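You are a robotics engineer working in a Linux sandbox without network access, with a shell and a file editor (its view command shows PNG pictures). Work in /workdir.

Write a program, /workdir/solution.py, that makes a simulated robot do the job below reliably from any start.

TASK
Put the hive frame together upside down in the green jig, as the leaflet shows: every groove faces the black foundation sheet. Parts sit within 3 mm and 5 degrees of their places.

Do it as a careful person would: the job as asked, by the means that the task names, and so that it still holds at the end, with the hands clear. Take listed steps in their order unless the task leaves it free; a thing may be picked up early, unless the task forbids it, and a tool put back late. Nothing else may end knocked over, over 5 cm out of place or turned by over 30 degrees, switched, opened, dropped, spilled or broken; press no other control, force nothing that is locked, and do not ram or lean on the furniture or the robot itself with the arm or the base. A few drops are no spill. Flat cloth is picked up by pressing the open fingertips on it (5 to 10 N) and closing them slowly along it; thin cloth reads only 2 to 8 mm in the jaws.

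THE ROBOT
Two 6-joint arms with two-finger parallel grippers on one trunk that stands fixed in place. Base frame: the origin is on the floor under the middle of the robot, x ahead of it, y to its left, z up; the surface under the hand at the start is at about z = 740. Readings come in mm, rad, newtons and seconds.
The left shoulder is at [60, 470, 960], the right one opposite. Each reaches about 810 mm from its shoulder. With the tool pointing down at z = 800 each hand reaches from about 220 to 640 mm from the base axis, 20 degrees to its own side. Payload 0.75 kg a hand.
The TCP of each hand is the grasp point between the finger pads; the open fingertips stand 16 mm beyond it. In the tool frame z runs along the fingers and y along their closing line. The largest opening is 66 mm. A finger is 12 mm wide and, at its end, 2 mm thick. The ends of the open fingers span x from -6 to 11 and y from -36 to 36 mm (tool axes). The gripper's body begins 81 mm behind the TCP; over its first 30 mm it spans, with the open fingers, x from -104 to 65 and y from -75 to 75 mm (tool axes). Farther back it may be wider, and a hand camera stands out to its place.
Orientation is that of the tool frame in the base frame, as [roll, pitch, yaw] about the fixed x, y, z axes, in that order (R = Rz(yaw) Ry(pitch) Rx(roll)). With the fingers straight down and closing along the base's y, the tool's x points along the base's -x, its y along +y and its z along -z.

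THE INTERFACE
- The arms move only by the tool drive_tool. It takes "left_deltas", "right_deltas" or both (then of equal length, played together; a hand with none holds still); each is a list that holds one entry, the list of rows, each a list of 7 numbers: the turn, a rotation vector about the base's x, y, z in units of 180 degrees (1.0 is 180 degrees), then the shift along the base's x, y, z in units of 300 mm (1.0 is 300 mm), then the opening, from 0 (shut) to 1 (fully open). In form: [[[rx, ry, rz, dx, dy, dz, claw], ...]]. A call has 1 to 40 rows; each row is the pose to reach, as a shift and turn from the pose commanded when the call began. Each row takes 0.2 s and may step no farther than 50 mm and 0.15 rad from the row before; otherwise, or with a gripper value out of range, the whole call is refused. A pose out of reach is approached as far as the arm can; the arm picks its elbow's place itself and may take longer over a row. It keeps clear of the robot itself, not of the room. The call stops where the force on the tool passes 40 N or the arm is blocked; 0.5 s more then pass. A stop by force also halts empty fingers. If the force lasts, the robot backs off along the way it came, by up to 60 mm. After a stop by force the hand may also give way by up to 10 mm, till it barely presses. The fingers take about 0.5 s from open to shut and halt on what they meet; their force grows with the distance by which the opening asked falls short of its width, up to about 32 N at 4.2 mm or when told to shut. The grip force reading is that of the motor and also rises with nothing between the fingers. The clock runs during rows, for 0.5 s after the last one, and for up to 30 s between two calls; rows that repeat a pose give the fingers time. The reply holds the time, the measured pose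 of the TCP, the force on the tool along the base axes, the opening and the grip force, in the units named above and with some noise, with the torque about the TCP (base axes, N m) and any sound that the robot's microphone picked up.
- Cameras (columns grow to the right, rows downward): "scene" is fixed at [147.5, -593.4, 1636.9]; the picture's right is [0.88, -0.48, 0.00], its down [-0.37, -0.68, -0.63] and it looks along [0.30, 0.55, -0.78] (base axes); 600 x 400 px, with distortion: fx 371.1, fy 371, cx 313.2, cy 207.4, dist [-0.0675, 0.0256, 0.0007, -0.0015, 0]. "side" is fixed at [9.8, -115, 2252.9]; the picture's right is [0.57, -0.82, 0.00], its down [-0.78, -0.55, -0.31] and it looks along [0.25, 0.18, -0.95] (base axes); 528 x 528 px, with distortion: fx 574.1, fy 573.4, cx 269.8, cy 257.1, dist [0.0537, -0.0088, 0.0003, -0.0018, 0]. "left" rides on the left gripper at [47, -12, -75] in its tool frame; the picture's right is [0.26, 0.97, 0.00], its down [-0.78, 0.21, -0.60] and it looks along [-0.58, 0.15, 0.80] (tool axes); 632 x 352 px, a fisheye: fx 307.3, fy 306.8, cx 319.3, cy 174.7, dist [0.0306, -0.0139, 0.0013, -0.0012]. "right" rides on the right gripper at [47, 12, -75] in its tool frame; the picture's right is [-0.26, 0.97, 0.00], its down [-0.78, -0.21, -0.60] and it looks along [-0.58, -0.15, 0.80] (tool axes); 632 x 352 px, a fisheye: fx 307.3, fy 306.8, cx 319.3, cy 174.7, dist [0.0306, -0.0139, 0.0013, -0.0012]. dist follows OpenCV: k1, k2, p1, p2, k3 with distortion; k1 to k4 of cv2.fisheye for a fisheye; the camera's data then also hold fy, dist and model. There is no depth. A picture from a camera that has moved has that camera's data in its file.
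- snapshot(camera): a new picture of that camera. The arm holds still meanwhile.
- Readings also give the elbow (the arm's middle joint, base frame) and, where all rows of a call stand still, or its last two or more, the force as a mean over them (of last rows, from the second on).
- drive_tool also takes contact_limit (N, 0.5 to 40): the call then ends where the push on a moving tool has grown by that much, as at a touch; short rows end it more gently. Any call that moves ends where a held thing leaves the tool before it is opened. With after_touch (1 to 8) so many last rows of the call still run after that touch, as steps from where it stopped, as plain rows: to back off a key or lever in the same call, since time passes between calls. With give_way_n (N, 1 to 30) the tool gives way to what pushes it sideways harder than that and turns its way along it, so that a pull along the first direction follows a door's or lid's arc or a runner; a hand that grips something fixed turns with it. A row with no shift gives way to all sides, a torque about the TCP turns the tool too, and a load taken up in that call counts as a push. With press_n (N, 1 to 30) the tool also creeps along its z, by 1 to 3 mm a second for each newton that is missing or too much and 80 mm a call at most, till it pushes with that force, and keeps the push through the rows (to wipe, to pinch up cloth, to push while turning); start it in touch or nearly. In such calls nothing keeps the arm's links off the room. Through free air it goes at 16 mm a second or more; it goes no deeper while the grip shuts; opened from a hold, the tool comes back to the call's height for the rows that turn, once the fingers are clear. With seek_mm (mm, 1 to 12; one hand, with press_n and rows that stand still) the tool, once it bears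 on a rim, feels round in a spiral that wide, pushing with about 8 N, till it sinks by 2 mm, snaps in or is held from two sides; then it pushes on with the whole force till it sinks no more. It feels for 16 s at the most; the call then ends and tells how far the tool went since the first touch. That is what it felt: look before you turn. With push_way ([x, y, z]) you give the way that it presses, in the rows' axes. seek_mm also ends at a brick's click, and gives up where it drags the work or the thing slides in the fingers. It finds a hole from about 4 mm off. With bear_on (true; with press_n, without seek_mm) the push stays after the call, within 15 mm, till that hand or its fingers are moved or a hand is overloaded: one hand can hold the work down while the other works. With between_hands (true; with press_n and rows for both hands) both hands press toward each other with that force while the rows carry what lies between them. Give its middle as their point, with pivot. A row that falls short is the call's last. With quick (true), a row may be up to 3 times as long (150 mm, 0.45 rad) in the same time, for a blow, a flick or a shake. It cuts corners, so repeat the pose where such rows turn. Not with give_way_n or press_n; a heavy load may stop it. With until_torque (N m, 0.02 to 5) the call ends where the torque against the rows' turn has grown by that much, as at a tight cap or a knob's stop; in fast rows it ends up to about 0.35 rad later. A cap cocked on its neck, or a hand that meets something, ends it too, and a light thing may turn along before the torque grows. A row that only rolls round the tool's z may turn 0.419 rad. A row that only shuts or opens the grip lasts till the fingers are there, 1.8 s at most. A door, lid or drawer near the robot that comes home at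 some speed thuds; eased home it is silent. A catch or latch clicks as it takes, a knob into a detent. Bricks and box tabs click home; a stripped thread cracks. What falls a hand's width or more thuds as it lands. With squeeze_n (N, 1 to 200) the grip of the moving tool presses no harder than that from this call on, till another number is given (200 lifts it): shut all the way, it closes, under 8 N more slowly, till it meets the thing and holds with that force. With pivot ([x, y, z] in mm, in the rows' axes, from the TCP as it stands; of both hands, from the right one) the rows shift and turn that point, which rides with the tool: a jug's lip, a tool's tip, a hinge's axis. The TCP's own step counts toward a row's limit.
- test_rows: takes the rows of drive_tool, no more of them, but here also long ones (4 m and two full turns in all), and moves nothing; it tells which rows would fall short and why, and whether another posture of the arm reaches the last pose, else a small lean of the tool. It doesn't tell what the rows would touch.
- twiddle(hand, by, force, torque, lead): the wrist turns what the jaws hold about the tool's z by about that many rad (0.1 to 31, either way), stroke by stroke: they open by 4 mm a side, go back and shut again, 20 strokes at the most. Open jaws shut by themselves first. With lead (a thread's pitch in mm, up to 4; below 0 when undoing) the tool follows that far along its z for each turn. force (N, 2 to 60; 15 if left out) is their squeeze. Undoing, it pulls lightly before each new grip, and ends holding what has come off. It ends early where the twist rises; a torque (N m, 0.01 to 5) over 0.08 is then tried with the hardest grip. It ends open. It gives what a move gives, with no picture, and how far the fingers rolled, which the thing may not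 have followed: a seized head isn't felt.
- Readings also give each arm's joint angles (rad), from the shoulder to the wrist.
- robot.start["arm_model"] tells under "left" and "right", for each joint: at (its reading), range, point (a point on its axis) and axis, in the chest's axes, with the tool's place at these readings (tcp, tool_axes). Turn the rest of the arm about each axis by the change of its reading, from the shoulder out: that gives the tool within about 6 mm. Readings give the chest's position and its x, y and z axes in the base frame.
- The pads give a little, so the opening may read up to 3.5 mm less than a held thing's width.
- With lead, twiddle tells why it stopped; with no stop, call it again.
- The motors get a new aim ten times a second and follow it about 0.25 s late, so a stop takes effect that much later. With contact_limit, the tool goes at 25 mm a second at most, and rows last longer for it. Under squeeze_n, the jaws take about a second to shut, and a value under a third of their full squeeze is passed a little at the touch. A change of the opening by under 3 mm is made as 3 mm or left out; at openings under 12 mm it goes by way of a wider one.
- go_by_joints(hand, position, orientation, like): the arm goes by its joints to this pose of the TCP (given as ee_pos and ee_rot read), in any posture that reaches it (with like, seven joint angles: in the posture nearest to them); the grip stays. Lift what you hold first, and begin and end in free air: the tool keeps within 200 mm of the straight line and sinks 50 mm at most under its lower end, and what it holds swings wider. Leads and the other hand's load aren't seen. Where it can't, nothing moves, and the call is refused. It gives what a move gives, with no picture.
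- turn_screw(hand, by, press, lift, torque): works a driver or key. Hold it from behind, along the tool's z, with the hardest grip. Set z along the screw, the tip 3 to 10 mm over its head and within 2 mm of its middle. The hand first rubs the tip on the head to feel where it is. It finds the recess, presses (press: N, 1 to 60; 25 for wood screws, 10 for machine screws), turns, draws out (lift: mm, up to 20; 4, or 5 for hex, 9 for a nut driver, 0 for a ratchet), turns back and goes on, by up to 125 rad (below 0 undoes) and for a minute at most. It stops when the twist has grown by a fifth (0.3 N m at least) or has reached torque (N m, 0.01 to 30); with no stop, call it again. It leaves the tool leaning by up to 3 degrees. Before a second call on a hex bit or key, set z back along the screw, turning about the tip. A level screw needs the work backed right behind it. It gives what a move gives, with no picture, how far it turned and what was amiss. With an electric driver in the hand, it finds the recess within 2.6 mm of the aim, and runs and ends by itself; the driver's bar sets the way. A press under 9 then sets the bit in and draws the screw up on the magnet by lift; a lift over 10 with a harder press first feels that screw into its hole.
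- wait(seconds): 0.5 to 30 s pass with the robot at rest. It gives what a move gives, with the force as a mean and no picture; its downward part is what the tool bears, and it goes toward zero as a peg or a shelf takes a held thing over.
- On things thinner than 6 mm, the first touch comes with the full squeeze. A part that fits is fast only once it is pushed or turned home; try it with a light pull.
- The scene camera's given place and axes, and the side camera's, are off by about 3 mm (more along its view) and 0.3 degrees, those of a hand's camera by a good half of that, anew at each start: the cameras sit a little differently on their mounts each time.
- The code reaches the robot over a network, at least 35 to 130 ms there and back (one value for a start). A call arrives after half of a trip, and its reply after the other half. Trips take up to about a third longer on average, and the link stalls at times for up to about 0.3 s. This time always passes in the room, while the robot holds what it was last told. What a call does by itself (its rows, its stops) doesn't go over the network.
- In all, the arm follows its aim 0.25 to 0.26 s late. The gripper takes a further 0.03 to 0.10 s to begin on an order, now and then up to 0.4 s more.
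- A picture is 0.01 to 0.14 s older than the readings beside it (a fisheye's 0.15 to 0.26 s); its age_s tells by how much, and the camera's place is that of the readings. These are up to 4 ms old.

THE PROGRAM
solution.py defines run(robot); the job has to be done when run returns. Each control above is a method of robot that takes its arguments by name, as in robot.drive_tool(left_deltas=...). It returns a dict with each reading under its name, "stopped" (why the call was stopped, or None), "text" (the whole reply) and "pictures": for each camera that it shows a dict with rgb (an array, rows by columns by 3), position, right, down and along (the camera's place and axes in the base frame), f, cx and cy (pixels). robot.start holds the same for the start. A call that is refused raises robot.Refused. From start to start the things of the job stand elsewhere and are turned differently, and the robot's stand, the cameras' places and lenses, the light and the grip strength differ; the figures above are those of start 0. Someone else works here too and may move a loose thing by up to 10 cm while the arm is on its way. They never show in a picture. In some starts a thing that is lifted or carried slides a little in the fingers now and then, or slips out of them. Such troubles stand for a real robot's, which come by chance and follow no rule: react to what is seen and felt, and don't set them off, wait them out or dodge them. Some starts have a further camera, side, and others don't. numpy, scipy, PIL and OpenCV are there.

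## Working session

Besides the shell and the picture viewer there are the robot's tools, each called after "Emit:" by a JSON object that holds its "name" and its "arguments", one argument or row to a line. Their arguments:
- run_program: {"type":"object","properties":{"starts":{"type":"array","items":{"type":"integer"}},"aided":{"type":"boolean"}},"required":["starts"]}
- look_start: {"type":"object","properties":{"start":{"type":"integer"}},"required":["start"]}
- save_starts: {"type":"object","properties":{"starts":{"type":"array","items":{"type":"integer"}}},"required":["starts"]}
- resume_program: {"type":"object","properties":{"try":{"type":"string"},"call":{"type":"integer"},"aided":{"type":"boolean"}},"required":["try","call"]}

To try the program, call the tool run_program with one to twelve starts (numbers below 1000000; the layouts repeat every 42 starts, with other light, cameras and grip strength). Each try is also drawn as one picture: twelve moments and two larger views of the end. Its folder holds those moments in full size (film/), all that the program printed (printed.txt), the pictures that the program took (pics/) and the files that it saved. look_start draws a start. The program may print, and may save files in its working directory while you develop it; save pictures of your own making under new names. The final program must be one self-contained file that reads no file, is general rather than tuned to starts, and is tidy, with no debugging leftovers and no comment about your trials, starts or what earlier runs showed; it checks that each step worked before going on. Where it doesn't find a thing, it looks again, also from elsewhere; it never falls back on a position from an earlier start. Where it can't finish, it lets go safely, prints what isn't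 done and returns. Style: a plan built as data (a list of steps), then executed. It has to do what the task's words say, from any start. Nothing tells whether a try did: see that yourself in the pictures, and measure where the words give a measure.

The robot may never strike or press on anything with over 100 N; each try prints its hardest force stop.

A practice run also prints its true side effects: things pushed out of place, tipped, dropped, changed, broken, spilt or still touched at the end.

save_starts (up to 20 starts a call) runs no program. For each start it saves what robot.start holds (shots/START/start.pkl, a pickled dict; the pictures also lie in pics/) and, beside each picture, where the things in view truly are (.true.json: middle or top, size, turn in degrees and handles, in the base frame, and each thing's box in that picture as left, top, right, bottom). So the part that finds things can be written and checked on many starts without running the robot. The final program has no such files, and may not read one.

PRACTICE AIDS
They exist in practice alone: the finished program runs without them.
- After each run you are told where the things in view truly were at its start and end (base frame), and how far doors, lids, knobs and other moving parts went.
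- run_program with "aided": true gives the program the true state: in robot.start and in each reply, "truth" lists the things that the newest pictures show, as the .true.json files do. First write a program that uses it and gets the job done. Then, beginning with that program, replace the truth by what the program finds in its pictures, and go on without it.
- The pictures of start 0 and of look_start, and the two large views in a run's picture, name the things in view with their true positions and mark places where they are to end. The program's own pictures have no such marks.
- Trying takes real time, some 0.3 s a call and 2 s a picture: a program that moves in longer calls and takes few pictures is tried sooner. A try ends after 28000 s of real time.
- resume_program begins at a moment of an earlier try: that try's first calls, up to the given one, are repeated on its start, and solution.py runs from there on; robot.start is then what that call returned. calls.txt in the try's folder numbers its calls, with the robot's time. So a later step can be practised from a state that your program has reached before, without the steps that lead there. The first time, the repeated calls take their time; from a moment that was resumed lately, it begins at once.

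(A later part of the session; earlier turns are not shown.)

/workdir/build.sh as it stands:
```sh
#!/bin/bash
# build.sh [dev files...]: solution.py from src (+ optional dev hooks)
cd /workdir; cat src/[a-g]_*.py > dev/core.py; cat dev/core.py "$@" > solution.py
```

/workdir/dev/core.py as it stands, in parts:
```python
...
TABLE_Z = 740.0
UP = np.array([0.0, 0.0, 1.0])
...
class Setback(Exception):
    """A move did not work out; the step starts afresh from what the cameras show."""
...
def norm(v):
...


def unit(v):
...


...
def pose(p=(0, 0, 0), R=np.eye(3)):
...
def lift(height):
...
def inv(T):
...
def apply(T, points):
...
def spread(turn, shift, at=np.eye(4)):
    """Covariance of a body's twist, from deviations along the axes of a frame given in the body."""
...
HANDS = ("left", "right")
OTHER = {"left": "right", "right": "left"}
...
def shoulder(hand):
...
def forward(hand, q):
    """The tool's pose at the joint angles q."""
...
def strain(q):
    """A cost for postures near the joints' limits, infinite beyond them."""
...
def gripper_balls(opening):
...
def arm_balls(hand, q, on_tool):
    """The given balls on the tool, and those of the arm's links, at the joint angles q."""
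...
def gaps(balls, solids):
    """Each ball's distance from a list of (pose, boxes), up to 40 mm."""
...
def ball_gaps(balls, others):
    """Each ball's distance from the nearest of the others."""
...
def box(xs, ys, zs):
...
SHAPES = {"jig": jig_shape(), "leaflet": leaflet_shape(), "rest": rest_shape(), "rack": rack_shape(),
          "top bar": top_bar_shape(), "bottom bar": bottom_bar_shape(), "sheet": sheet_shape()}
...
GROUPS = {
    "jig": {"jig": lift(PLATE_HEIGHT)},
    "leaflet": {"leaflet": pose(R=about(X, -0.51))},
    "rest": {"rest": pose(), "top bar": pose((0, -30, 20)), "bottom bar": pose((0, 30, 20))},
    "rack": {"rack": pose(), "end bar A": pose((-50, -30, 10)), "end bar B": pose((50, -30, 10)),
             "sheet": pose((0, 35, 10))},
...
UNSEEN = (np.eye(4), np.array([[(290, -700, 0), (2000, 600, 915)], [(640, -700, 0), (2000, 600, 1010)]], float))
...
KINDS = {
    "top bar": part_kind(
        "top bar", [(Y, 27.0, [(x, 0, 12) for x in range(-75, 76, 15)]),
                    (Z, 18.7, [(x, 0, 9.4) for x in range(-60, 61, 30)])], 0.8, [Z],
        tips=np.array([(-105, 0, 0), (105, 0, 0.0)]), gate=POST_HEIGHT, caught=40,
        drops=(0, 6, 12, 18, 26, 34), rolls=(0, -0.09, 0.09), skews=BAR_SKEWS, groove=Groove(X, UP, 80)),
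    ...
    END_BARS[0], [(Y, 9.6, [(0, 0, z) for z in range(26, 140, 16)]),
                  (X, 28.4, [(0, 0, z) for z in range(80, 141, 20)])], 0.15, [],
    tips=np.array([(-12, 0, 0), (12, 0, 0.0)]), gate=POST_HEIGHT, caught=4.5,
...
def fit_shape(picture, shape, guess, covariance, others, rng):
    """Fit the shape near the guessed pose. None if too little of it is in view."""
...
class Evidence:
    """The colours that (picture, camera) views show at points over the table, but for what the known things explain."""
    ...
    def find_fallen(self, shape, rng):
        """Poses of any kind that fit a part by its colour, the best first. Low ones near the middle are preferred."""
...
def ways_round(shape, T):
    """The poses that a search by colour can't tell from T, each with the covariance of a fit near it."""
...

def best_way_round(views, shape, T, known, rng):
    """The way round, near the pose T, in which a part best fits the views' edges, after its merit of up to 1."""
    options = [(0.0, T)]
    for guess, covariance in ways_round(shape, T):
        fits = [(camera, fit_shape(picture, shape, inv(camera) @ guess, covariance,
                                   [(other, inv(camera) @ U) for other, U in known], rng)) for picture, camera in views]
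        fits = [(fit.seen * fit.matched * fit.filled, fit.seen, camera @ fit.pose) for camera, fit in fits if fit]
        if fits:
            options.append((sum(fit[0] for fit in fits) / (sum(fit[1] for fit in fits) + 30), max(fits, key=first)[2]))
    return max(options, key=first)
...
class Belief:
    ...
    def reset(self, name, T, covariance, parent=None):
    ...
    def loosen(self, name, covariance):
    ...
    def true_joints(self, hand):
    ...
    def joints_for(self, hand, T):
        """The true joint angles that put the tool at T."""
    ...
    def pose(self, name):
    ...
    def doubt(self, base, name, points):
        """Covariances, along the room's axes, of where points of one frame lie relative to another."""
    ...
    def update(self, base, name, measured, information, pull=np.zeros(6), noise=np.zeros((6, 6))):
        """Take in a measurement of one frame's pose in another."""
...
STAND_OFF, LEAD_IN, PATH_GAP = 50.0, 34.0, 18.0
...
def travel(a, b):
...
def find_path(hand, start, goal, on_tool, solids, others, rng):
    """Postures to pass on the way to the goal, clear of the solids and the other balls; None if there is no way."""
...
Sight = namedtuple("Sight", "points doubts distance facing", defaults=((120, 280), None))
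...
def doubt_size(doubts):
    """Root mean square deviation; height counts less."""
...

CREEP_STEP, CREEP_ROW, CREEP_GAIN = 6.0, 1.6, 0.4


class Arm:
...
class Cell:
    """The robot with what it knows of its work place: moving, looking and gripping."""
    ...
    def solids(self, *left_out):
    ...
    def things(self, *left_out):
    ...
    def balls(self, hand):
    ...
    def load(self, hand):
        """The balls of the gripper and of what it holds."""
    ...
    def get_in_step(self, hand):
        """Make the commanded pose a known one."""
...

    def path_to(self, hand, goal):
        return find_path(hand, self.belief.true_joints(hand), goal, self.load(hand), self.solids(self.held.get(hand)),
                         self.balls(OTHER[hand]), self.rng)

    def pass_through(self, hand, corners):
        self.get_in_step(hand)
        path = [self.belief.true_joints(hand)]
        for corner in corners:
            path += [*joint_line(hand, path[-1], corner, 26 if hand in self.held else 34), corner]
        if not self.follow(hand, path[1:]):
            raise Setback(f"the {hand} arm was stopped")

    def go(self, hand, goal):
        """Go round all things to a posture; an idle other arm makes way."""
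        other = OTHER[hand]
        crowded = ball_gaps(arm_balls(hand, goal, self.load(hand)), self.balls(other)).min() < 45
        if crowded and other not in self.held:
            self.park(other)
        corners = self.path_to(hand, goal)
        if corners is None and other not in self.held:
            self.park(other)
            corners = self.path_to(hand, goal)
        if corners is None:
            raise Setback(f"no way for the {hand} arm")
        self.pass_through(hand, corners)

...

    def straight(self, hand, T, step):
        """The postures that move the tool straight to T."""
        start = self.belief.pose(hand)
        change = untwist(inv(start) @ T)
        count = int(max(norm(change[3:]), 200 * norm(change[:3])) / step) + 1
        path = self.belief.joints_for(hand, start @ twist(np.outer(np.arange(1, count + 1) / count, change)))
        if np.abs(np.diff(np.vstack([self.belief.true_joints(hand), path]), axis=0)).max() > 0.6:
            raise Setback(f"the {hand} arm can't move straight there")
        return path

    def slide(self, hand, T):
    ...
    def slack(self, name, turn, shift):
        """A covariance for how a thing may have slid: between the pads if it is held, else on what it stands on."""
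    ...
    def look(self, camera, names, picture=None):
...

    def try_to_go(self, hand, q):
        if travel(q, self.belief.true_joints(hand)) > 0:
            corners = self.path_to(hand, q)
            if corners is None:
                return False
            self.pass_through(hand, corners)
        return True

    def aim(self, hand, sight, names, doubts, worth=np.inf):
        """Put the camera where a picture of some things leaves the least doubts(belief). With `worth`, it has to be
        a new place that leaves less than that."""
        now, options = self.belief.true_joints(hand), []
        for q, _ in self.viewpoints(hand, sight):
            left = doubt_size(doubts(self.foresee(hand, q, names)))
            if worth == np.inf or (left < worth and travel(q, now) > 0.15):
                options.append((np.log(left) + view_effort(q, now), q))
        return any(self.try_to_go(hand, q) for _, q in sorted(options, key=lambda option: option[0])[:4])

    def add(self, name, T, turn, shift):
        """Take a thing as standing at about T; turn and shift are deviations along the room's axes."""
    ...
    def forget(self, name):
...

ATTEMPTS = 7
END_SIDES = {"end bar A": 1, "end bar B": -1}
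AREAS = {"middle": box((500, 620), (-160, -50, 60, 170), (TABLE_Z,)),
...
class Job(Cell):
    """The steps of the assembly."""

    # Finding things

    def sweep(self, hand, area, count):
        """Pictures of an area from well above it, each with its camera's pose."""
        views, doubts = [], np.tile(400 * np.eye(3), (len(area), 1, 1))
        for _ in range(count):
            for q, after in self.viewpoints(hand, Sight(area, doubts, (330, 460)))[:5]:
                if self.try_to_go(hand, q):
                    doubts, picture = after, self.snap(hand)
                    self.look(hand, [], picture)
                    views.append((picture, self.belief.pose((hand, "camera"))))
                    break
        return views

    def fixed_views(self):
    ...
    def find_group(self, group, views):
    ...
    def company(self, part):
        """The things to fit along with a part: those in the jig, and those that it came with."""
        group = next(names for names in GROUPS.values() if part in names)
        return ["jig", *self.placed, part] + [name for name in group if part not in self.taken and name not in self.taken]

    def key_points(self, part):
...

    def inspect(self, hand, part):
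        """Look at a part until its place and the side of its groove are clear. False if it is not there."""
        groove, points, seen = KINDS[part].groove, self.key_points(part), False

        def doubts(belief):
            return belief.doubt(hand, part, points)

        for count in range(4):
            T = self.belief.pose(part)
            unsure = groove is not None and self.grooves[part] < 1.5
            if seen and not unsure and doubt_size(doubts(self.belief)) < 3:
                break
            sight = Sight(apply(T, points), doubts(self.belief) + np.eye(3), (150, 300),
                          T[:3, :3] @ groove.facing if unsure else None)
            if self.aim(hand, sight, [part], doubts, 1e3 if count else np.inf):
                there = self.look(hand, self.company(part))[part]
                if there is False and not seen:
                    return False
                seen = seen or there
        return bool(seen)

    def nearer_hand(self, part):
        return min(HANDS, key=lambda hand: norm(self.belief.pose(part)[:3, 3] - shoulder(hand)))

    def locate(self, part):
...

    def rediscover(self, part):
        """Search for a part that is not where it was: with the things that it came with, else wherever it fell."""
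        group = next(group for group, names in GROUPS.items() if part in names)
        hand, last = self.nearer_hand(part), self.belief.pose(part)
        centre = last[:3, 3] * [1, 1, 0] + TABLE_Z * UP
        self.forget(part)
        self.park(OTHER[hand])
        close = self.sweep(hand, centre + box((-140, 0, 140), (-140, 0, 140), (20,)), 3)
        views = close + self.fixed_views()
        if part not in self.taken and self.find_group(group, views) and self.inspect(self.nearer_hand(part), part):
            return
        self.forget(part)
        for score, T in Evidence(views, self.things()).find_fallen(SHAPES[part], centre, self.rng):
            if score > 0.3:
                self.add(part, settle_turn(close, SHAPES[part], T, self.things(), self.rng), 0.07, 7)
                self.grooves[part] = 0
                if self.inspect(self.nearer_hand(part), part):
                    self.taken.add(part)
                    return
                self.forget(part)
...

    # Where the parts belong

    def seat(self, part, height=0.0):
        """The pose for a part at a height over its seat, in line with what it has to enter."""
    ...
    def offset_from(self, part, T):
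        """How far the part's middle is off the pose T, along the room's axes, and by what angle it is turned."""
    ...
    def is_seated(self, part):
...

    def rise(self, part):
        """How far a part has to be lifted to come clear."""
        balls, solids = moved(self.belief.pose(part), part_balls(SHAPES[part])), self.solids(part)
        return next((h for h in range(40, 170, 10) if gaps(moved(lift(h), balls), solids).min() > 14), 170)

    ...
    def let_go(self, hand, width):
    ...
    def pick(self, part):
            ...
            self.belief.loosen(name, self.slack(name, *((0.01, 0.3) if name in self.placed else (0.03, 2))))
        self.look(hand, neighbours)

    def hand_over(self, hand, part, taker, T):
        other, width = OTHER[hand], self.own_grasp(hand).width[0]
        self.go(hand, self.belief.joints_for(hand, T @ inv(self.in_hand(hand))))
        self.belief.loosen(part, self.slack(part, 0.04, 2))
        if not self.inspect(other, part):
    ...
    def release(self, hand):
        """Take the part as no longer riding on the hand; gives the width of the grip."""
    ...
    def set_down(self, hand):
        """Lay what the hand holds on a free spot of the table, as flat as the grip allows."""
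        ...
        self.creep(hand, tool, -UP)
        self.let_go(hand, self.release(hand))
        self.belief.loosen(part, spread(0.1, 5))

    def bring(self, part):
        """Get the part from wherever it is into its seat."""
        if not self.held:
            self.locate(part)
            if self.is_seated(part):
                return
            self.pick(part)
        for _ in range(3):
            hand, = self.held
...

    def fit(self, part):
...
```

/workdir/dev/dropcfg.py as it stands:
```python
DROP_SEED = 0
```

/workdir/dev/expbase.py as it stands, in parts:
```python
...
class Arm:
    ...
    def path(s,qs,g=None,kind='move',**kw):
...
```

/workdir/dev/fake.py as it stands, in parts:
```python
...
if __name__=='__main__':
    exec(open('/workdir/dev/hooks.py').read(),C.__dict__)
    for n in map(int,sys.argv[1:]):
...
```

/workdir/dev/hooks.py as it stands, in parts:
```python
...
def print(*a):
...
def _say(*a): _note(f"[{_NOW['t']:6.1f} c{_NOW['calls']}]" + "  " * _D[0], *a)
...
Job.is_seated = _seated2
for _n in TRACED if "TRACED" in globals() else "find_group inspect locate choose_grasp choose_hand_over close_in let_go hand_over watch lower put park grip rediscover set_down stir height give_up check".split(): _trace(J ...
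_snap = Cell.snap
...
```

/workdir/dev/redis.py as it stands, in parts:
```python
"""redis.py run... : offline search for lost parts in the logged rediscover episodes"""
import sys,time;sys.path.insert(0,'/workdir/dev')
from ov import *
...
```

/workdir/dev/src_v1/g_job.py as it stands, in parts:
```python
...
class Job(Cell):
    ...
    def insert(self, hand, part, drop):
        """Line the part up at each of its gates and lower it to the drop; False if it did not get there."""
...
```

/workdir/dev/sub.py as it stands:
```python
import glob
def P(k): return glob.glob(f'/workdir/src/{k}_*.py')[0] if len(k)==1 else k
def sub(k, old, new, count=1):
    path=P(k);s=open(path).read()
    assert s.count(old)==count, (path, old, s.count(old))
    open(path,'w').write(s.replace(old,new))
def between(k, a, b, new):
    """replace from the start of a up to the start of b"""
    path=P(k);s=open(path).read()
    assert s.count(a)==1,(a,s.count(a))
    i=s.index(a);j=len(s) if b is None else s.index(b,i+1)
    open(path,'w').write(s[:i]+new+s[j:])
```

```bash
cd /workdir; cat > /tmp/e2.py <<'E'
import sys;sys.path.insert(0,'/workdir/dev')
from sub import *
sub('b','''                  (X, 28.4, [(0, 0, z) for z in range(80, 141, 20)])], 0.15, [],''',
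'''                  (X, 28.4, [(0, 0, z) for z in range(80, 141, 20)]), (X, 35.0, [(0, 0, 22), (0, 0, 42)])], 0.15, [],''')
between('f','    def go(self, hand, goal):','    def straight(','''    def try_to_go(self, hand, goal):
        """Go round all things to a posture; False if there is no way."""
        start = self.belief.true_joints(hand)
        if travel(start, goal) > 0:
            corners = find_path(hand, start, goal, self.load(hand), self.solids(self.held.get(hand)),
                                self.balls(OTHER[hand]), self.rng)
            if corners is None:
                return False
            self.pass_through(hand, corners)
        return True

    def reach(self, hand, goal):
        if not self.try_to_go(hand, goal):
            self.back_off(hand)
            if not self.try_to_go(hand, goal):
                raise Setback(f"no way for the {hand} arm")

    def park(self, hand):
        self.reach(hand, PARKED)

    def go(self, hand, goal):
        """Go to a posture; an idle other arm makes way."""
        other = OTHER[hand]
        crowded = ball_gaps(arm_balls(hand, goal, self.load(hand)), self.balls(other)).min() < 45
        if crowded or not self.try_to_go(hand, goal):
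            if other not in self.held:
                self.park(other)
            self.reach(hand, goal)

    def back_off(self, hand):
        """Raise the hand out of whatever is around it, as straight as its reach and the other arm allow."""
        self.get_in_step(hand)
        T, other = self.belief.pose(hand), self.balls(OTHER[hand])
        inward = unit((shoulder(hand) - T[:3, 3]) * [1, 1, 0])
        for up, back in itertools.product((110, 70, 40), (0, 25, -25, 55)):
            goals = pose(np.outer([0, 0.3, 0.6, 1], up * UP + back * inward)) @ T
            q = self.belief.joints_for(hand, goals)
            apart = ball_gaps(arm_balls(hand, q, self.load(hand)), other).min(1)
            if np.isfinite(strain(q[-1])) and np.abs(q - q[0]).max() < 1 and apart.min() >= min(apart[0] - 2, 15):
                self.slide(hand, goals[-1])
                return

''')
between('f','    def path_to(','    def pass_through(','')
between('f','    def try_to_go(self, hand, q):','    def aim(','')
sub('f','CREEP_STEP, CREEP_ROW, CREEP_GAIN = 6.0, 1.6, 0.4\n','CREEP_STEP, CREEP_ROW, CREEP_GAIN = 6.0, 1.6, 0.4\nPARKED = np.array([0.35, -0.2, 1.6, 0.0, 1.4, 0.0])\n')
sub('g','''    def sweep(self, hand, area, count):
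        """Pictures of an area from well above it, each with its camera's pose."""''','''    def sweep(self, hand, area, count, distance=(330, 460), facing=None):
        """Pictures of an area from several sides, each with its camera's pose."""''')
sub('g','Sight(area, doubts, (330, 460))','Sight(area, doubts, distance, facing)')
sub('g','''        group = next(names for names in GROUPS.values() if part in names)
        return ["jig", *self.placed, part] + [name for name in group if part not in self.taken and name not in self.taken]
''','''        neighbours = [] if part in self.taken else [name for name in GROUPS[HOLDERS[part]] if name not in self.taken]
        return ["jig", *self.placed, part, *neighbours]
''')
sub('g','ATTEMPTS = 7\n','ATTEMPTS, TRIES_PER_GRIP = 8, 3\nHOLDERS = {name: group for group, names in GROUPS.items() for name in names}\n')
between('g','    def inspect(','    def nearer_hand(','''    def inspect(self, hand, part):
        """Look at a part until its place and the side of its groove are clear. False if it is not there."""
        groove, points, votes = KINDS[part].groove, self.key_points(part), []

        def doubts(belief):
            return belief.doubt(hand, part, points)

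        for count in range(4):
            T = self.belief.pose(part)
            unsure = groove is not None and self.grooves[part] < 1.5
            if sum(votes) < 0 or (votes[-1:] == [1] and not unsure and doubt_size(doubts(self.belief)) < 3):
                break
            sight = Sight(apply(T, points), doubts(self.belief) + np.eye(3), (150, 300),
                          T[:3, :3] @ groove.facing if unsure else None)
            if self.aim(hand, sight, [part], doubts, 1e3 if count else np.inf):
                votes += {True: [1], False: [-1], None: []}[self.look(hand, self.company(part))[part]]
        return sum(votes) > 0

''')
between('g','    def rediscover(','    # Where the parts belong','''    def search_around(self, part):
        """Pictures of the place where a part was last known to be, taken from clear of wherever it may stand now."""
        hand, centre = self.nearer_hand(part), apply(self.belief.pose(part), [SHAPES[part].middle])[0, :2]
        self.forget(part)
        self.surveyed = False
        for name in HANDS:
            if gaps(self.balls(name), [UNSEEN]).min() < PATH_GAP:
                self.back_off(name)
        self.park(OTHER[hand])
        views = self.sweep(hand, box(*(centre[:, None] + [-140, 0, 140]), (TABLE_Z + 20,)), 3) + self.fixed_views()
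        self.surveyed = True
        return centre, views

    def rediscover(self, part):
        """Search for a part that is not where it was: on its holder, in its seat or wherever it fell."""
        shape, holder, last = SHAPES[part], HOLDERS[part], self.belief.pose(part)
        centre, views = self.search_around(part)
        if part not in self.taken or merit(views, SHAPES[holder], self.belief.pose(holder), spread(0.03, 4),
                                           self.things(holder), self.rng)[0] < 0.5:
            self.find_group(holder, views)
            self.forget(part)
        home = self.belief.pose(holder) @ GROUPS[holder][part]
        guesses = [home, self.seat(part), *Evidence(views, self.things(), centre, (300, 300)).find_fallen(shape, self.rng)]
        options = [best_way_round(views, shape, T, self.things(), self.rng) for T in guesses]
        for score, T in sorted(options, key=first, reverse=True)[:3]:
            if score > 0.4 and self.confirm(part, T, views):
                at_home = norm(self.offset_from(part, home)[0]) < 30
                self.taken = self.taken - {part} if at_home else self.taken | {part}
                return
            self.forget(part)
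            self.belief.reset(part, last, 0)
        raise Setback(f"the {part} was not found")

    def confirm(self, part, T, views):
        """Whether closer pictures show the part at about the pose T; they also settle which way round it is."""
        shape = SHAPES[part]
        self.add(part, T, 0.07, 7)
        hand, broad_side = self.nearer_hand(part), T[:3, (shape.high - shape.low).argmin()]
        closer = self.sweep(hand, apply(T, self.key_points(part)), 2, (170, 300), broad_side)
        score, T = best_way_round(closer or views, shape, T, self.things(part), self.rng)
        self.add(part, T, 0.05, 5)
        self.grooves[part] = 0
        return score > 0.5 and self.inspect(hand, part)

''')
between('c','def best_way_round(',None,'''def merit(views, shape, guess, covariance, known, rng):
    """How well, up to 1, a shape near the guessed pose fits the edges in the views; and its pose in the best of them."""
    fits = [(camera, fit_shape(picture, shape, inv(camera) @ guess, covariance,
                               [(other, inv(camera) @ T) for other, T in known], rng)) for picture, camera in views]
    fits = [(fit.seen * fit.matched * fit.filled, fit.seen, camera @ fit.pose) for camera, fit in fits if fit]
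    fitting, seen, poses = zip((0, 30, guess), *fits)
    return sum(fitting) / sum(seen), poses[np.argmax(fitting)]


def best_way_round(views, shape, T, known, rng):
    """The merit and the pose of the way round, near T, in which a part best fits the views."""
    return max((merit(views, shape, *way, known, rng) for way in ways_round(shape, T)), key=first)

''')
sub('g','''        self.look(hand, neighbours)

''','''        self.look(hand, neighbours)
        self.belief.loosen(part, self.slack(part, 0.04, 2))
        if self.inspect(OTHER[hand], part) and self.rise(part, 0) > 0:
            self.slide(hand, lift(self.rise(part, 0)) @ self.belief.pose(hand))

''')
sub('g','''    def rise(self, part):''','''    def rise(self, part, least=40):''')
sub('g','range(40, 170, 10)','range(least, 170, 10)')
sub('g','''        self.let_go(hand, self.release(hand))
        self.belief.loosen(part, spread(0.1, 5))
''','''        self.let_go(hand, self.release(hand))
        self.forget(part)
''')
sub('g','''        if not self.held:
            self.locate(part)
            if self.is_seated(part):
                return
            self.pick(part)
''','''        if self.held and self.tries == TRIES_PER_GRIP and part != "sheet":
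            self.set_down(*self.held)
        if not self.held:
            self.tries = 0
            self.locate(part)
            if self.is_seated(part):
                return
            self.pick(part)
        self.tries += 1
''')
sub('g','''    """The steps of the assembly."""

''','''    """The steps of the assembly."""

    tries = 0

''')
E
python /tmp/e2.py; ./build.sh dev/hooks.py; grep -n "path_to\|settle_turn" src/*; python - <<'E'
import sys;sys.path.insert(0,'/workdir/dev')
from core import *
for h in HANDS: print(forward(h,PARKED)[:3,3], gaps(arm_balls(h,PARKED,gripper_balls(66)),[UNSEEN]).min())
print({k:len(v.grasps.cost) for k,v in KINDS.items()})
E
```

```text
[ 399.34389736  346.12980792 1128.66913997] 40.0
[ 399.34389736 -346.12980792 1128.66913997] 40.0
{'top bar': 2620, 'bottom bar': 2970, 'sheet': 3240, 'end bar A': 2838, 'end bar B': 2838}
```

```bash
cd /workdir; cat > /tmp/e3.py <<'E'
import sys;sys.path.insert(0,'/workdir/dev')
from sub import *
sub('g','''        self.look(hand, neighbours)
        self.belief.loosen(part, self.slack(part, 0.04, 2))
        if self.inspect(OTHER[hand], part) and self.rise(part, 0) > 0:
            self.slide(hand, lift(self.rise(part, 0)) @ self.belief.pose(hand))

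''','''        self.look(hand, neighbours)

    def lift_clear(self, hand, part):
        """Let the other hand see how the part sits in the fingers, and raise it if it still hangs between things."""
        self.belief.loosen(part, self.slack(part, 0.04, 2))
        if self.inspect(OTHER[hand], part) and self.rise(part, 0) > 10:
            self.get_in_step(hand)
            self.slide(hand, lift(self.rise(part, 0)) @ self.belief.pose(hand))

''')
sub('g','''        self.tries += 1
''','''        self.tries += 1
        self.lift_clear(*self.held, part)
''')
sub('/workdir/dev/hooks.py','rediscover set_down','rediscover confirm lift_clear back_off set_down')
E
python /tmp/e3.py
cat > dev/drops.py <<'E'

# ===== development only: let parts fall on purpose, to practise the recovery =====
DROP_PARTS = DROP_PARTS if "DROP_PARTS" in globals() else {"top bar": 0.25, "end bar A": 0.7, "end bar B": 0.7, "sheet": 0.5, "bottom bar": 0.25}
_DR = {}
_order = Cell.order
def _order2(self, control, **k):
    if not _DR:
        g = np.random.default_rng(int(abs(sum(self.robot.start["left_ee_pos"]) * 1000)) + DROP_SEED)
        _DR.update(plan={p: int(g.choice([4, 5, 5, 6, 6, 7] + ([] if p == "sheet" else [11, 16, 22]))) for p, c in DROP_PARTS.items() if g.random() < c})
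        _say("DROP plan", _DR["plan"])
    if control == "drive_tool":
        key, = k; hand = key.split("_")[0]; part = self.held.get(hand)
        if part in _DR["plan"]:
            rows = k[key][0]; n = _DR["plan"][part]
            if n >= len(rows): _DR["plan"][part] -= len(rows)
            else:
                del _DR["plan"][part]
                w = (self.arms[hand].opening + 10) / 66
                head = rows[:n] + [rows[n][:6] + [w]] * 4 + [rows[n]] * 4
                r = _order(self, control, **{key: [head[-40:]]})
                print("DROPPED", part, hand, r[hand + "_ee_pos"], r[hand + "_opening"])
                if r[hand + "_opening"] < 0.9 or r["stopped"]: r["stopped"] = "dropped on purpose"
                elif n + 1 < len(rows):
                    a = np.array(rows[n]); R = Rotation.from_rotvec(a[:3] * np.pi).inv()
                    tail = [[*((Rotation.from_rotvec(np.array(b[:3]) * np.pi) * R).as_rotvec() / np.pi), *(np.array(b[3:6]) - a[3:6]), b[6]] for b in rows[n + 1:]]
                    r = _order(self, control, **{key: [np.array(tail).tolist()]})
                return r
    return _order(self, control, **k)
Cell.order = _order2
E
echo "DROP_SEED = 1" > dev/dropcfg.py; ./build.sh dev/hooks.py dev/dropcfg.py dev/drops.py; export OMP_NUM_THREADS=1; timeout 550 python dev/fake.py 30 > /tmp/f30.txt 2>&1; grep -v "#" /tmp/f30.txt | grep -E "Trying|!!|let go|grip [lr]|Trace|Error|start|frame|lift_clear|back_off" | cut -c1-160
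```

```text
=== start 30
[  72.4 c37]   grip right top bar 27.0 0.0
   grip right top bar: off -1.5 mm, tilt 0.1
[  75.8 c40] lift_clear right top bar
[ 135.0 c60]     grip left top bar 27.0 0
   grip left top bar: off -0.2 mm, tilt 0.5
   let go top bar at [ 0.   0.  16.1] drop 6.8 tilt 0.1
[ 252.4 c121]   grip left end bar A 9.6 0
   grip left end bar A: off 0.9 mm, tilt 0.1
   !! end bar A in rack -1.6
[ 256.2 c124] lift_clear left end bar A
   let go end bar A at [97.2  0.5 80. ] drop 0.5 tilt 0.2
[ 356.8 c177]   grip left end bar B 28.4 0
   grip left end bar B: off 0.3 mm, tilt 2.2
   !! end bar B in rack -1.0
[ 360.6 c180] lift_clear left end bar B
   let go end bar B at [-97.5  -0.   79.9] drop 0.4 tilt 0.1
[ 467.2 c236]   grip left sheet 3.0 0.0
   grip left sheet: off -0.1 mm, tilt 0.1
[ 471.0 c239] lift_clear left sheet
   !! sheet in end bar B -0.8
   let go sheet at [-0.   0.1 83.3] drop 0.3 tilt 0.3
[ 618.6 c311]   grip right bottom bar 25.2 0.0
   grip right bottom bar: off -0.3 mm, tilt 0.2
[ 622.2 c314] lift_clear right bottom bar
[ 670.6 c333]     grip left bottom bar 25.2 0
   grip left bottom bar: off 2.1 mm, tilt 0.4
   let go bottom bar at [ -0.3   0.8 154.4] drop 0.1 tilt 0.4
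The frame is together.
start 30: sim 775s pics 100 calls 276 cpu 155s
```

Emit:
{"name": "run_program", "arguments": {
  "starts": [17,25,15,21,24,27,42,43,44,45],
  "aided": true
}}

```text
start 17: the program ran to its end; ended at 1255 s after 545 calls; force stops 0; side effects: none; picture: runs/022_start17/film.png
truly, at the start (base frame, mm): frame top bar middle [431.0, -296.0, 769.0], turned -87.0 degrees; frame end bar middle [488.0, 425.0, 829.0], turned -120.0 degrees; frame end bar middle [439.0, 338.0, 829.0], turned -120.0 degrees; foundation sheet middle [520.0, 349.0, 820.0], turned -120.0 degrees; frame bottom bar middle [491.0, -293.0, 765.0], turned -87.0 degrees; frame parts rack middle [490.0, 366.0, 761.0], turned -120.0 degrees; bar rest middle [461.0, -295.0, 750.0], turned -87.0 degrees
truly, at the end (base frame, mm): frame top bar middle [540.0, 30.0, 764.0], turned 90.0 degrees; frame end bar middle [540.0, 128.0, 834.0], turned 0.0 degrees; frame end bar middle [539.0, -68.0, 834.0], turned 179.0 degrees; foundation sheet middle [540.0, 31.0, 837.0], turned 90.0 degrees; frame bottom bar middle [540.0, 30.0, 909.0], turned -90.0 degrees; bar rest middle [461.0, -295.0, 750.0], turned -87.0 degrees; frame parts rack middle [495.0, 366.0, 761.0], turned -122.0 degrees; queen cell cup middle [510.0, -545.0, 769.0], turned -90.0 degrees
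[208 c97] DROPPED end bar A left [490.7, 425.7, 909.3] 9.0
[237 c111] Trying to stand the left end bar on it: the end bar A was not seen in the left hand.
[269 c127] Trying to stand the left end bar on it: the end bar A was not seen in the left hand.
[300 c140] Trying to stand the left end bar on it: the end bar A was not seen in the left hand.
[575 c258] DROPPED end bar B left [381.5, 46.6, 999.0] 0.0
[575 c258] Trying to stand the right end bar on it: the end bar B left the left hand.
[682 c294] Trying to stand the right end bar on it: the right hand missed the end bar B.
[719 c312] Trying to stand the right end bar on it: the right hand missed the end bar B.
[905 c397] DROPPED sheet left [497.3, 303.3, 921.6] 0.0
[905 c397] Trying to slide in the sheet: the sheet left the left hand.
[1255 c545] The frame is together.

start 25: the program ran to its end; ended at 1882 s after 715 calls; force stops 0; side effects: none; picture: runs/022_start25/film.png
truly, at the start (base frame, mm): frame top bar middle [411.0, -268.0, 769.0], turned -74.0 degrees; frame end bar middle [484.0, 358.0, 829.0], turned -69.0 degrees; frame end bar middle [521.0, 265.0, 829.0], turned -69.0 degrees; foundation sheet middle [563.0, 335.0, 820.0], turned -69.0 degrees; frame bottom bar middle [469.0, -251.0, 765.0], turned -74.0 degrees; frame parts rack middle [531.0, 322.0, 761.0], turned -69.0 degrees; bar rest middle [440.0, -259.0, 750.0], turned -74.0 degrees; hive frame leaflet middle [785.0, 130.0, 873.0], turned -82.0 degrees
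truly, at the end (base frame, mm): frame top bar middle [541.0, 30.0, 764.0], turned 90.0 degrees; frame end bar middle [541.0, 128.0, 835.0], turned 1.0 degrees; frame end bar middle [541.0, -68.0, 835.0], turned 180.0 degrees; foundation sheet middle [541.0, 30.0, 837.0], turned 90.0 degrees; frame bottom bar middle [541.0, 31.0, 909.0], turned -90.0 degrees; bar rest middle [440.0, -259.0, 750.0], turned -74.0 degrees; frame parts rack middle [432.0, 491.0, 761.0], turned 169.0 degrees; queen cell cup middle [510.0, -545.0, 769.0], turned -90.0 degrees
[76 c36] DROPPED top bar right [415.1, -300.6, 816.6] 0.0
[76 c36] Trying to lay in the top bar: the top bar left the right hand.
[166 c60] Trying to lay in the top bar: the top bar was not found.
[429 c159] DROPPED end bar A left [498.7, 369.9, 901.1] 9.3
[463 c170] Trying to stand the left end bar on it: the end bar A was not seen in the left hand.
[582 c218] Trying to stand the left end bar on it: the end bar A was not seen in its seat.
[936 c357] Trying to stand the right end bar on it: the end bar B was not found.
[1034 c392] DROPPED end bar B left [494.3, 420.0, 1042.3] 0.0
[1034 c392] Trying to stand the right end bar on it: the end bar B left the left hand.
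[1347 c514] DROPPED sheet left [421.5, 458.0, 928.6] 0.0
[1347 c514] Trying to slide in the sheet: the sheet left the left hand.
[1668 c639] Trying to set the bottom bar on top: the bottom bar left the right hand.
[1882 c715] The frame is together.

start 15: the program ran to its end; ended at 936 s after 399 calls; force stops 0; side effects: none; picture: runs/022_start15/film.png
truly, at the start (base frame, mm): frame top bar middle [491.0, -287.0, 769.0], turned -92.0 degrees; frame end bar middle [496.0, 354.0, 829.0], turned -65.0 degrees; frame end bar middle [538.0, 264.0, 829.0], turned -65.0 degrees; foundation sheet middle [576.0, 336.0, 820.0], turned -65.0 degrees; frame bottom bar middle [551.0, -289.0, 765.0], turned -92.0 degrees
truly, at the end (base frame, mm): frame top bar middle [540.0, 30.0, 764.0], turned -90.0 degrees; frame end bar middle [540.0, 128.0, 834.0], turned 1.0 degrees; frame end bar middle [541.0, -68.0, 834.0], turned -180.0 degrees; foundation sheet middle [540.0, 30.0, 837.0], turned -90.0 degrees; frame bottom bar middle [541.0, 30.0, 909.0], turned -90.0 degrees; bar rest middle [521.0, -288.0, 750.0], turned -92.0 degrees; frame parts rack middle [545.0, 322.0, 761.0], turned -65.0 degrees; queen cell cup middle [510.0, -545.0, 769.0], turned -90.0 degrees
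[95 c37] DROPPED top bar right [481.9, -304.5, 807.4] 0.0
[95 c37] Trying to lay in the top bar: the top bar left the right hand.
[332 c129] DROPPED end bar A left [503.1, 367.4, 858.1] 9.2
[936 c399] The frame is together.

start 21: the program ran to its end; ended at 1232 s after 509 calls; force stops 0; side effects: none; picture: runs/022_start21/film.png
truly, at the start (base frame, mm): frame top bar middle [584.0, -307.0, 769.0], turned -107.0 degrees; frame end bar middle [442.0, 352.0, 829.0], turned -77.0 degrees; frame end bar middle [464.0, 255.0, 829.0], turned -77.0 degrees; foundation sheet middle [517.0, 318.0, 820.0], turned -77.0 degrees; frame bottom bar middle [641.0, -325.0, 765.0], turned -107.0 degrees; frame parts rack middle [483.0, 310.0, 761.0], turned -77.0 degrees; hive frame leaflet middle [717.0, 96.0, 873.0], turned -91.0 degrees; bar rest middle [612.0, -316.0, 750.0], turned -107.0 degrees
truly, at the end (base frame, mm): frame top bar middle [541.0, 30.0, 764.0], turned -90.0 degrees; frame end bar middle [540.0, 128.0, 834.0], turned 1.0 degrees; frame end bar middle [541.0, -68.0, 834.0], turned 180.0 degrees; foundation sheet middle [541.0, 31.0, 837.0], turned -90.0 degrees; frame bottom bar middle [541.0, 30.0, 909.0], turned -90.0 degrees; frame parts rack middle [483.0, 310.0, 761.0], turned -77.0 degrees; queen cell cup middle [510.0, -545.0, 769.0], turned -90.0 degrees; bar rest middle [612.0, -316.0, 750.0], turned -107.0 degrees
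[98 c41] DROPPED top bar right [602.4, -200.3, 873.9] 0.0
[98 c41] Trying to lay in the top bar: the top bar left the right hand.
[483 c203] DROPPED end bar B left [467.4, 256.3, 932.1] 0.0
[483 c203] Trying to stand the right end bar on it: the end bar B left the left hand.
[784 c322] DROPPED sheet left [514.1, 345.6, 933.3] 0.0
[784 c322] Trying to slide in the sheet: the sheet left the left hand.
[1034 c431] DROPPED bottom bar right [639.2, -369.8, 821.7] 0.0
[1034 c431] Trying to set the bottom bar on top: the bottom bar left the right hand.
[1232 c509] The frame is together.

start 24: the program ran to its end; ended at 1529 s after 653 calls; force stops 0; side effects: none; picture: runs/022_start24/film.png
truly, at the start (base frame, mm): frame top bar middle [471.0, -155.0, 769.0], turned -126.0 degrees; frame end bar middle [414.0, 497.0, 829.0], turned -73.0 degrees; frame end bar middle [442.0, 401.0, 829.0], turned -73.0 degrees; foundation sheet middle [490.0, 467.0, 820.0], turned -73.0 degrees; frame bottom bar middle [520.0, -190.0, 765.0], turned -126.0 degrees; bar rest middle [496.0, -172.0, 750.0], turned -126.0 degrees; frame parts rack middle [457.0, 457.0, 761.0], turned -73.0 degrees
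truly, at the end (base frame, mm): frame top bar middle [541.0, 130.0, 764.0], turned -90.0 degrees; frame end bar middle [541.0, 228.0, 835.0], turned 0.0 degrees; frame end bar middle [541.0, 31.0, 835.0], turned -180.0 degrees; foundation sheet middle [541.0, 129.0, 837.0], turned -90.0 degrees; frame bottom bar middle [541.0, 128.0, 909.0], turned -90.0 degrees; queen cell cup middle [510.0, -445.0, 769.0], turned -90.0 degrees; frame parts rack middle [451.0, 455.0, 761.0], turned -78.0 degrees; queen cell cup middle [510.0, -495.0, 769.0], turned -90.0 degrees; queen cell cup middle [570.0, -470.0, 769.0], turned -90.0 degrees; queen cell cup middle [510.0, -545.0, 769.0], turned -90.0 degrees; cup rack middle [540.0, -495.0, 750.0], turned -90.0 degrees; bar rest middle [496.0, -172.0, 750.0], turned -126.0 degrees; queen cell cup middle [570.0, -520.0, 769.0], turned -90.0 degrees
[85 c38] DROPPED top bar right [455.8, -183.5, 822.5] 0.0
[85 c38] Trying to lay in the top bar: the top bar left the right hand.
[694 c281] Trying to stand the right end bar on it: the end bar B did not go in.
[830 c338] Trying to stand the right end bar on it: the end bar B did not go in.
[962 c400] DROPPED sheet left [470.1, 481.1, 899.5] 0.0
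[962 c400] Trying to slide in the sheet: the sheet left the left hand.
[1189 c495] Trying to slide in the sheet: the sheet is not in its seat.
[1529 c653] The frame is together.

start 27: the program ran to its end; ended at 1135 s after 485 calls; force stops 0; side effects: none; picture: runs/022_start27/film.png
truly, at the start (base frame, mm): frame top bar middle [415.0, -287.0, 769.0], turned -84.0 degrees; frame end bar middle [433.0, 363.0, 829.0], turned -53.0 degrees; frame end bar middle [493.0, 283.0, 829.0], turned -53.0 degrees; foundation sheet middle [515.0, 362.0, 820.0], turned -53.0 degrees; frame bottom bar middle [475.0, -281.0, 765.0], turned -84.0 degrees; bar rest middle [445.0, -284.0, 750.0], turned -84.0 degrees; frame parts rack middle [487.0, 341.0, 761.0], turned -53.0 degrees
truly, at the end (base frame, mm): frame top bar middle [540.0, 30.0, 764.0], turned 90.0 degrees; frame end bar middle [540.0, 128.0, 834.0], turned 0.0 degrees; frame end bar middle [539.0, -68.0, 834.0], turned 180.0 degrees; foundation sheet middle [539.0, 29.0, 837.0], turned -90.0 degrees; frame bottom bar middle [539.0, 31.0, 909.0], turned -90.0 degrees; bar rest middle [445.0, -284.0, 750.0], turned -84.0 degrees; frame parts rack middle [491.0, 343.0, 761.0], turned -53.0 degrees; queen cell cup middle [510.0, -545.0, 769.0], turned -90.0 degrees
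[213 c97] DROPPED end bar A left [430.6, 362.3, 908.1] 9.2
[413 c182] DROPPED end bar B left [463.9, 234.7, 879.9] 17.8
[423 c185] Trying to stand the right end bar on it: the end bar B was not seen in the left hand.
[437 c190] Trying to stand the right end bar on it: the end bar B was not seen in the left hand.
[446 c194] Trying to stand the right end bar on it: the end bar B was not seen in the left hand.
[756 c327] DROPPED sheet left [497.8, 383.0, 912.7] 0.0
[756 c327] Trying to slide in the sheet: the sheet left the left hand.
[1135 c485] The frame is together.

start 42: the program ran to its end; ended at 963 s after 421 calls; force stops 0; side effects: none; picture: runs/022_start42/film.png
truly, at the start (base frame, mm): frame top bar middle [455.0, -320.0, 769.0], turned -102.0 degrees; frame end bar middle [540.0, 299.0, 829.0], turned -106.0 degrees; frame end bar middle [512.0, 203.0, 829.0], turned -106.0 degrees; foundation sheet middle [588.0, 233.0, 820.0], turned -106.0 degrees; frame bottom bar middle [513.0, -332.0, 765.0], turned -102.0 degrees; bar rest middle [484.0, -326.0, 750.0], turned -102.0 degrees
truly, at the end (base frame, mm): frame top bar middle [540.0, -20.0, 764.0], turned -90.0 degrees; frame end bar middle [540.0, 78.0, 834.0], turned 0.0 degrees; frame end bar middle [541.0, -118.0, 835.0], turned 180.0 degrees; foundation sheet middle [540.0, -20.0, 837.0], turned -90.0 degrees; frame bottom bar middle [540.0, -19.0, 909.0], turned -90.0 degrees; bar rest middle [484.0, -326.0, 750.0], turned -102.0 degrees; frame parts rack middle [555.0, 243.0, 761.0], turned -106.0 degrees
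[748 c346] DROPPED bottom bar right [547.3, -232.8, 971.1] 0.0
[748 c346] Trying to set the bottom bar on top: the bottom bar left the right hand.
[962 c421] The frame is together.

start 43: the program ran to its end; ended at 1154 s after 458 calls; force stops 0; side effects: none; picture: runs/022_start43/film.png
truly, at the start (base frame, mm): frame top bar middle [391.0, -316.0, 769.0], turned -60.0 degrees; frame end bar middle [521.0, 271.0, 829.0], turned -60.0 degrees; frame end bar middle [571.0, 184.0, 829.0], turned -60.0 degrees; foundation sheet middle [602.0, 260.0, 820.0], turned -60.0 degrees; frame bottom bar middle [443.0, -286.0, 765.0], turned -60.0 degrees; bar rest middle [417.0, -301.0, 750.0], turned -60.0 degrees; hive frame leaflet middle [718.0, -173.0, 873.0], turned -93.0 degrees
truly, at the end (base frame, mm): frame top bar middle [539.0, -70.0, 764.0], turned 90.0 degrees; frame end bar middle [539.0, 28.0, 834.0], turned 0.0 degrees; frame end bar middle [539.0, -168.0, 834.0], turned 180.0 degrees; foundation sheet middle [539.0, -69.0, 837.0], turned -90.0 degrees; frame bottom bar middle [539.0, -69.0, 909.0], turned 90.0 degrees; bar rest middle [417.0, -301.0, 750.0], turned -60.0 degrees; frame parts rack middle [572.0, 243.0, 761.0], turned -60.0 degrees
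[83 c37] DROPPED top bar right [382.1, -307.9, 810.2] 0.0
[83 c37] Trying to lay in the top bar: the top bar left the right hand.
[167 c58] Trying to lay in the top bar: the top bar was not found.
[579 c227] DROPPED end bar B left [456.1, 27.3, 878.9] 0.0
[579 c227] Trying to stand the right end bar on it: the end bar B left the left hand.
[1154 c458] The frame is together.

start 44: the program ran to its end; ended at 1408 s after 574 calls; force stops 0; side effects: none; picture: runs/022_start44/film.png
truly, at the start (base frame, mm): frame top bar middle [500.0, -321.0, 769.0], turned -118.0 degrees; frame end bar middle [440.0, 312.0, 829.0], turned -115.0 degrees; frame end bar middle [397.0, 222.0, 829.0], turned -115.0 degrees; foundation sheet middle [477.0, 239.0, 820.0], turned -115.0 degrees; frame bottom bar middle [554.0, -349.0, 765.0], turned -118.0 degrees; bar rest middle [527.0, -335.0, 750.0], turned -118.0 degrees; frame parts rack middle [445.0, 254.0, 761.0], turned -115.0 degrees; hive frame leaflet middle [746.0, -159.0, 873.0], turned -95.0 degrees
truly, at the end (base frame, mm): frame top bar middle [540.0, -70.0, 764.0], turned -90.0 degrees; frame end bar middle [539.0, 28.0, 835.0], turned 0.0 degrees; frame end bar middle [540.0, -168.0, 835.0], turned -180.0 degrees; foundation sheet middle [540.0, -69.0, 837.0], turned -90.0 degrees; frame bottom bar middle [540.0, -70.0, 909.0], turned -90.0 degrees; frame parts rack middle [449.0, 252.0, 761.0], turned -115.0 degrees; bar rest middle [527.0, -335.0, 750.0], turned -118.0 degrees
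[90 c44] Trying to lay in the top bar: the top bar left the right hand.
[489 c208] Trying to stand the left end bar on it: the end bar A did not go in.
[723 c313] DROPPED end bar B left [333.5, 90.6, 1020.3] 0.0
[723 c313] Trying to stand the right end bar on it: the end bar B left the left hand.
[1154 c486] Trying to slide in the sheet: the sheet was not seen in its seat.
[1408 c574] The frame is together.

start 45: the program ran to its end; ended at 628 s after 259 calls; force stops 0; side effects: none; picture: runs/022_start45/film.png
truly, at the start (base frame, mm): frame top bar middle [536.0, -249.0, 769.0], turned -125.0 degrees; frame end bar middle [452.0, 331.0, 829.0], turned -80.0 degrees; frame end bar middle [469.0, 232.0, 829.0], turned -80.0 degrees; foundation sheet middle [525.0, 293.0, 820.0], turned -80.0 degrees; frame bottom bar middle [585.0, -283.0, 765.0], turned -125.0 degrees; queen cell cup middle [510.0, -645.0, 769.0], turned -90.0 degrees; queen cell cup middle [510.0, -595.0, 769.0], turned -90.0 degrees; cell bar middle [425.0, -860.0, 751.0], turned -90.0 degrees; queen cell cup middle [510.0, -545.0, 769.0], turned -90.0 degrees; cup rack middle [540.0, -595.0, 750.0], turned -90.0 degrees; queen cell cup middle [570.0, -620.0, 769.0], turned -90.0 degrees; queen cell cup middle [570.0, -570.0, 769.0], turned -90.0 degrees; frame parts rack middle [490.0, 287.0, 761.0], turned -80.0 degrees; hive frame leaflet middle [704.0, 95.0, 873.0], turned -93.0 degrees
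truly, at the end (base frame, mm): frame top bar middle [539.0, 30.0, 764.0], turned -90.0 degrees; frame end bar middle [461.0, 237.0, 787.0], turned 19.0 degrees; frame end bar middle [539.0, 128.0, 835.0], turned 0.0 degrees; foundation sheet middle [526.0, 294.0, 820.0], turned -80.0 degrees; frame bottom bar middle [585.0, -283.0, 765.0], turned -125.0 degrees; frame parts rack middle [492.0, 287.0, 761.0], turned -80.0 degrees; bar rest middle [561.0, -266.0, 750.0], turned -125.0 degrees; queen cell cup middle [510.0, -545.0, 769.0], turned -90.0 degrees
[232 c104] DROPPED end bar A left [441.0, 314.3, 913.2] 0.0
[232 c104] Trying to stand the left end bar on it: the end bar A left the left hand.
[609 c249] Trying to stand the right end bar on it: the end bar B can't be gripped where it is.
[609 c250] Trying to stand the right end bar on it: the end bar B can't be gripped where it is.
[614 c252] Trying to stand the right end bar on it: the end bar B can't be gripped where it is.
[614 c253] Trying to stand the right end bar on it: the end bar B can't be gripped where it is.
[614 c254] Trying to stand the right end bar on it: the end bar B can't be gripped where it is.
[614 c255] Trying to stand the right end bar on it: the end bar B can't be gripped where it is.
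[614 c256] Trying to stand the right end bar on it: the end bar B can't be gripped where it is.
[614 c257] Trying to stand the right end bar on it: the end bar B can't be gripped where it is.
[628 c259] Not done: stand the right end bar on it; slide in the sheet; set the bottom bar on top; check the frame; take the hands away.
```

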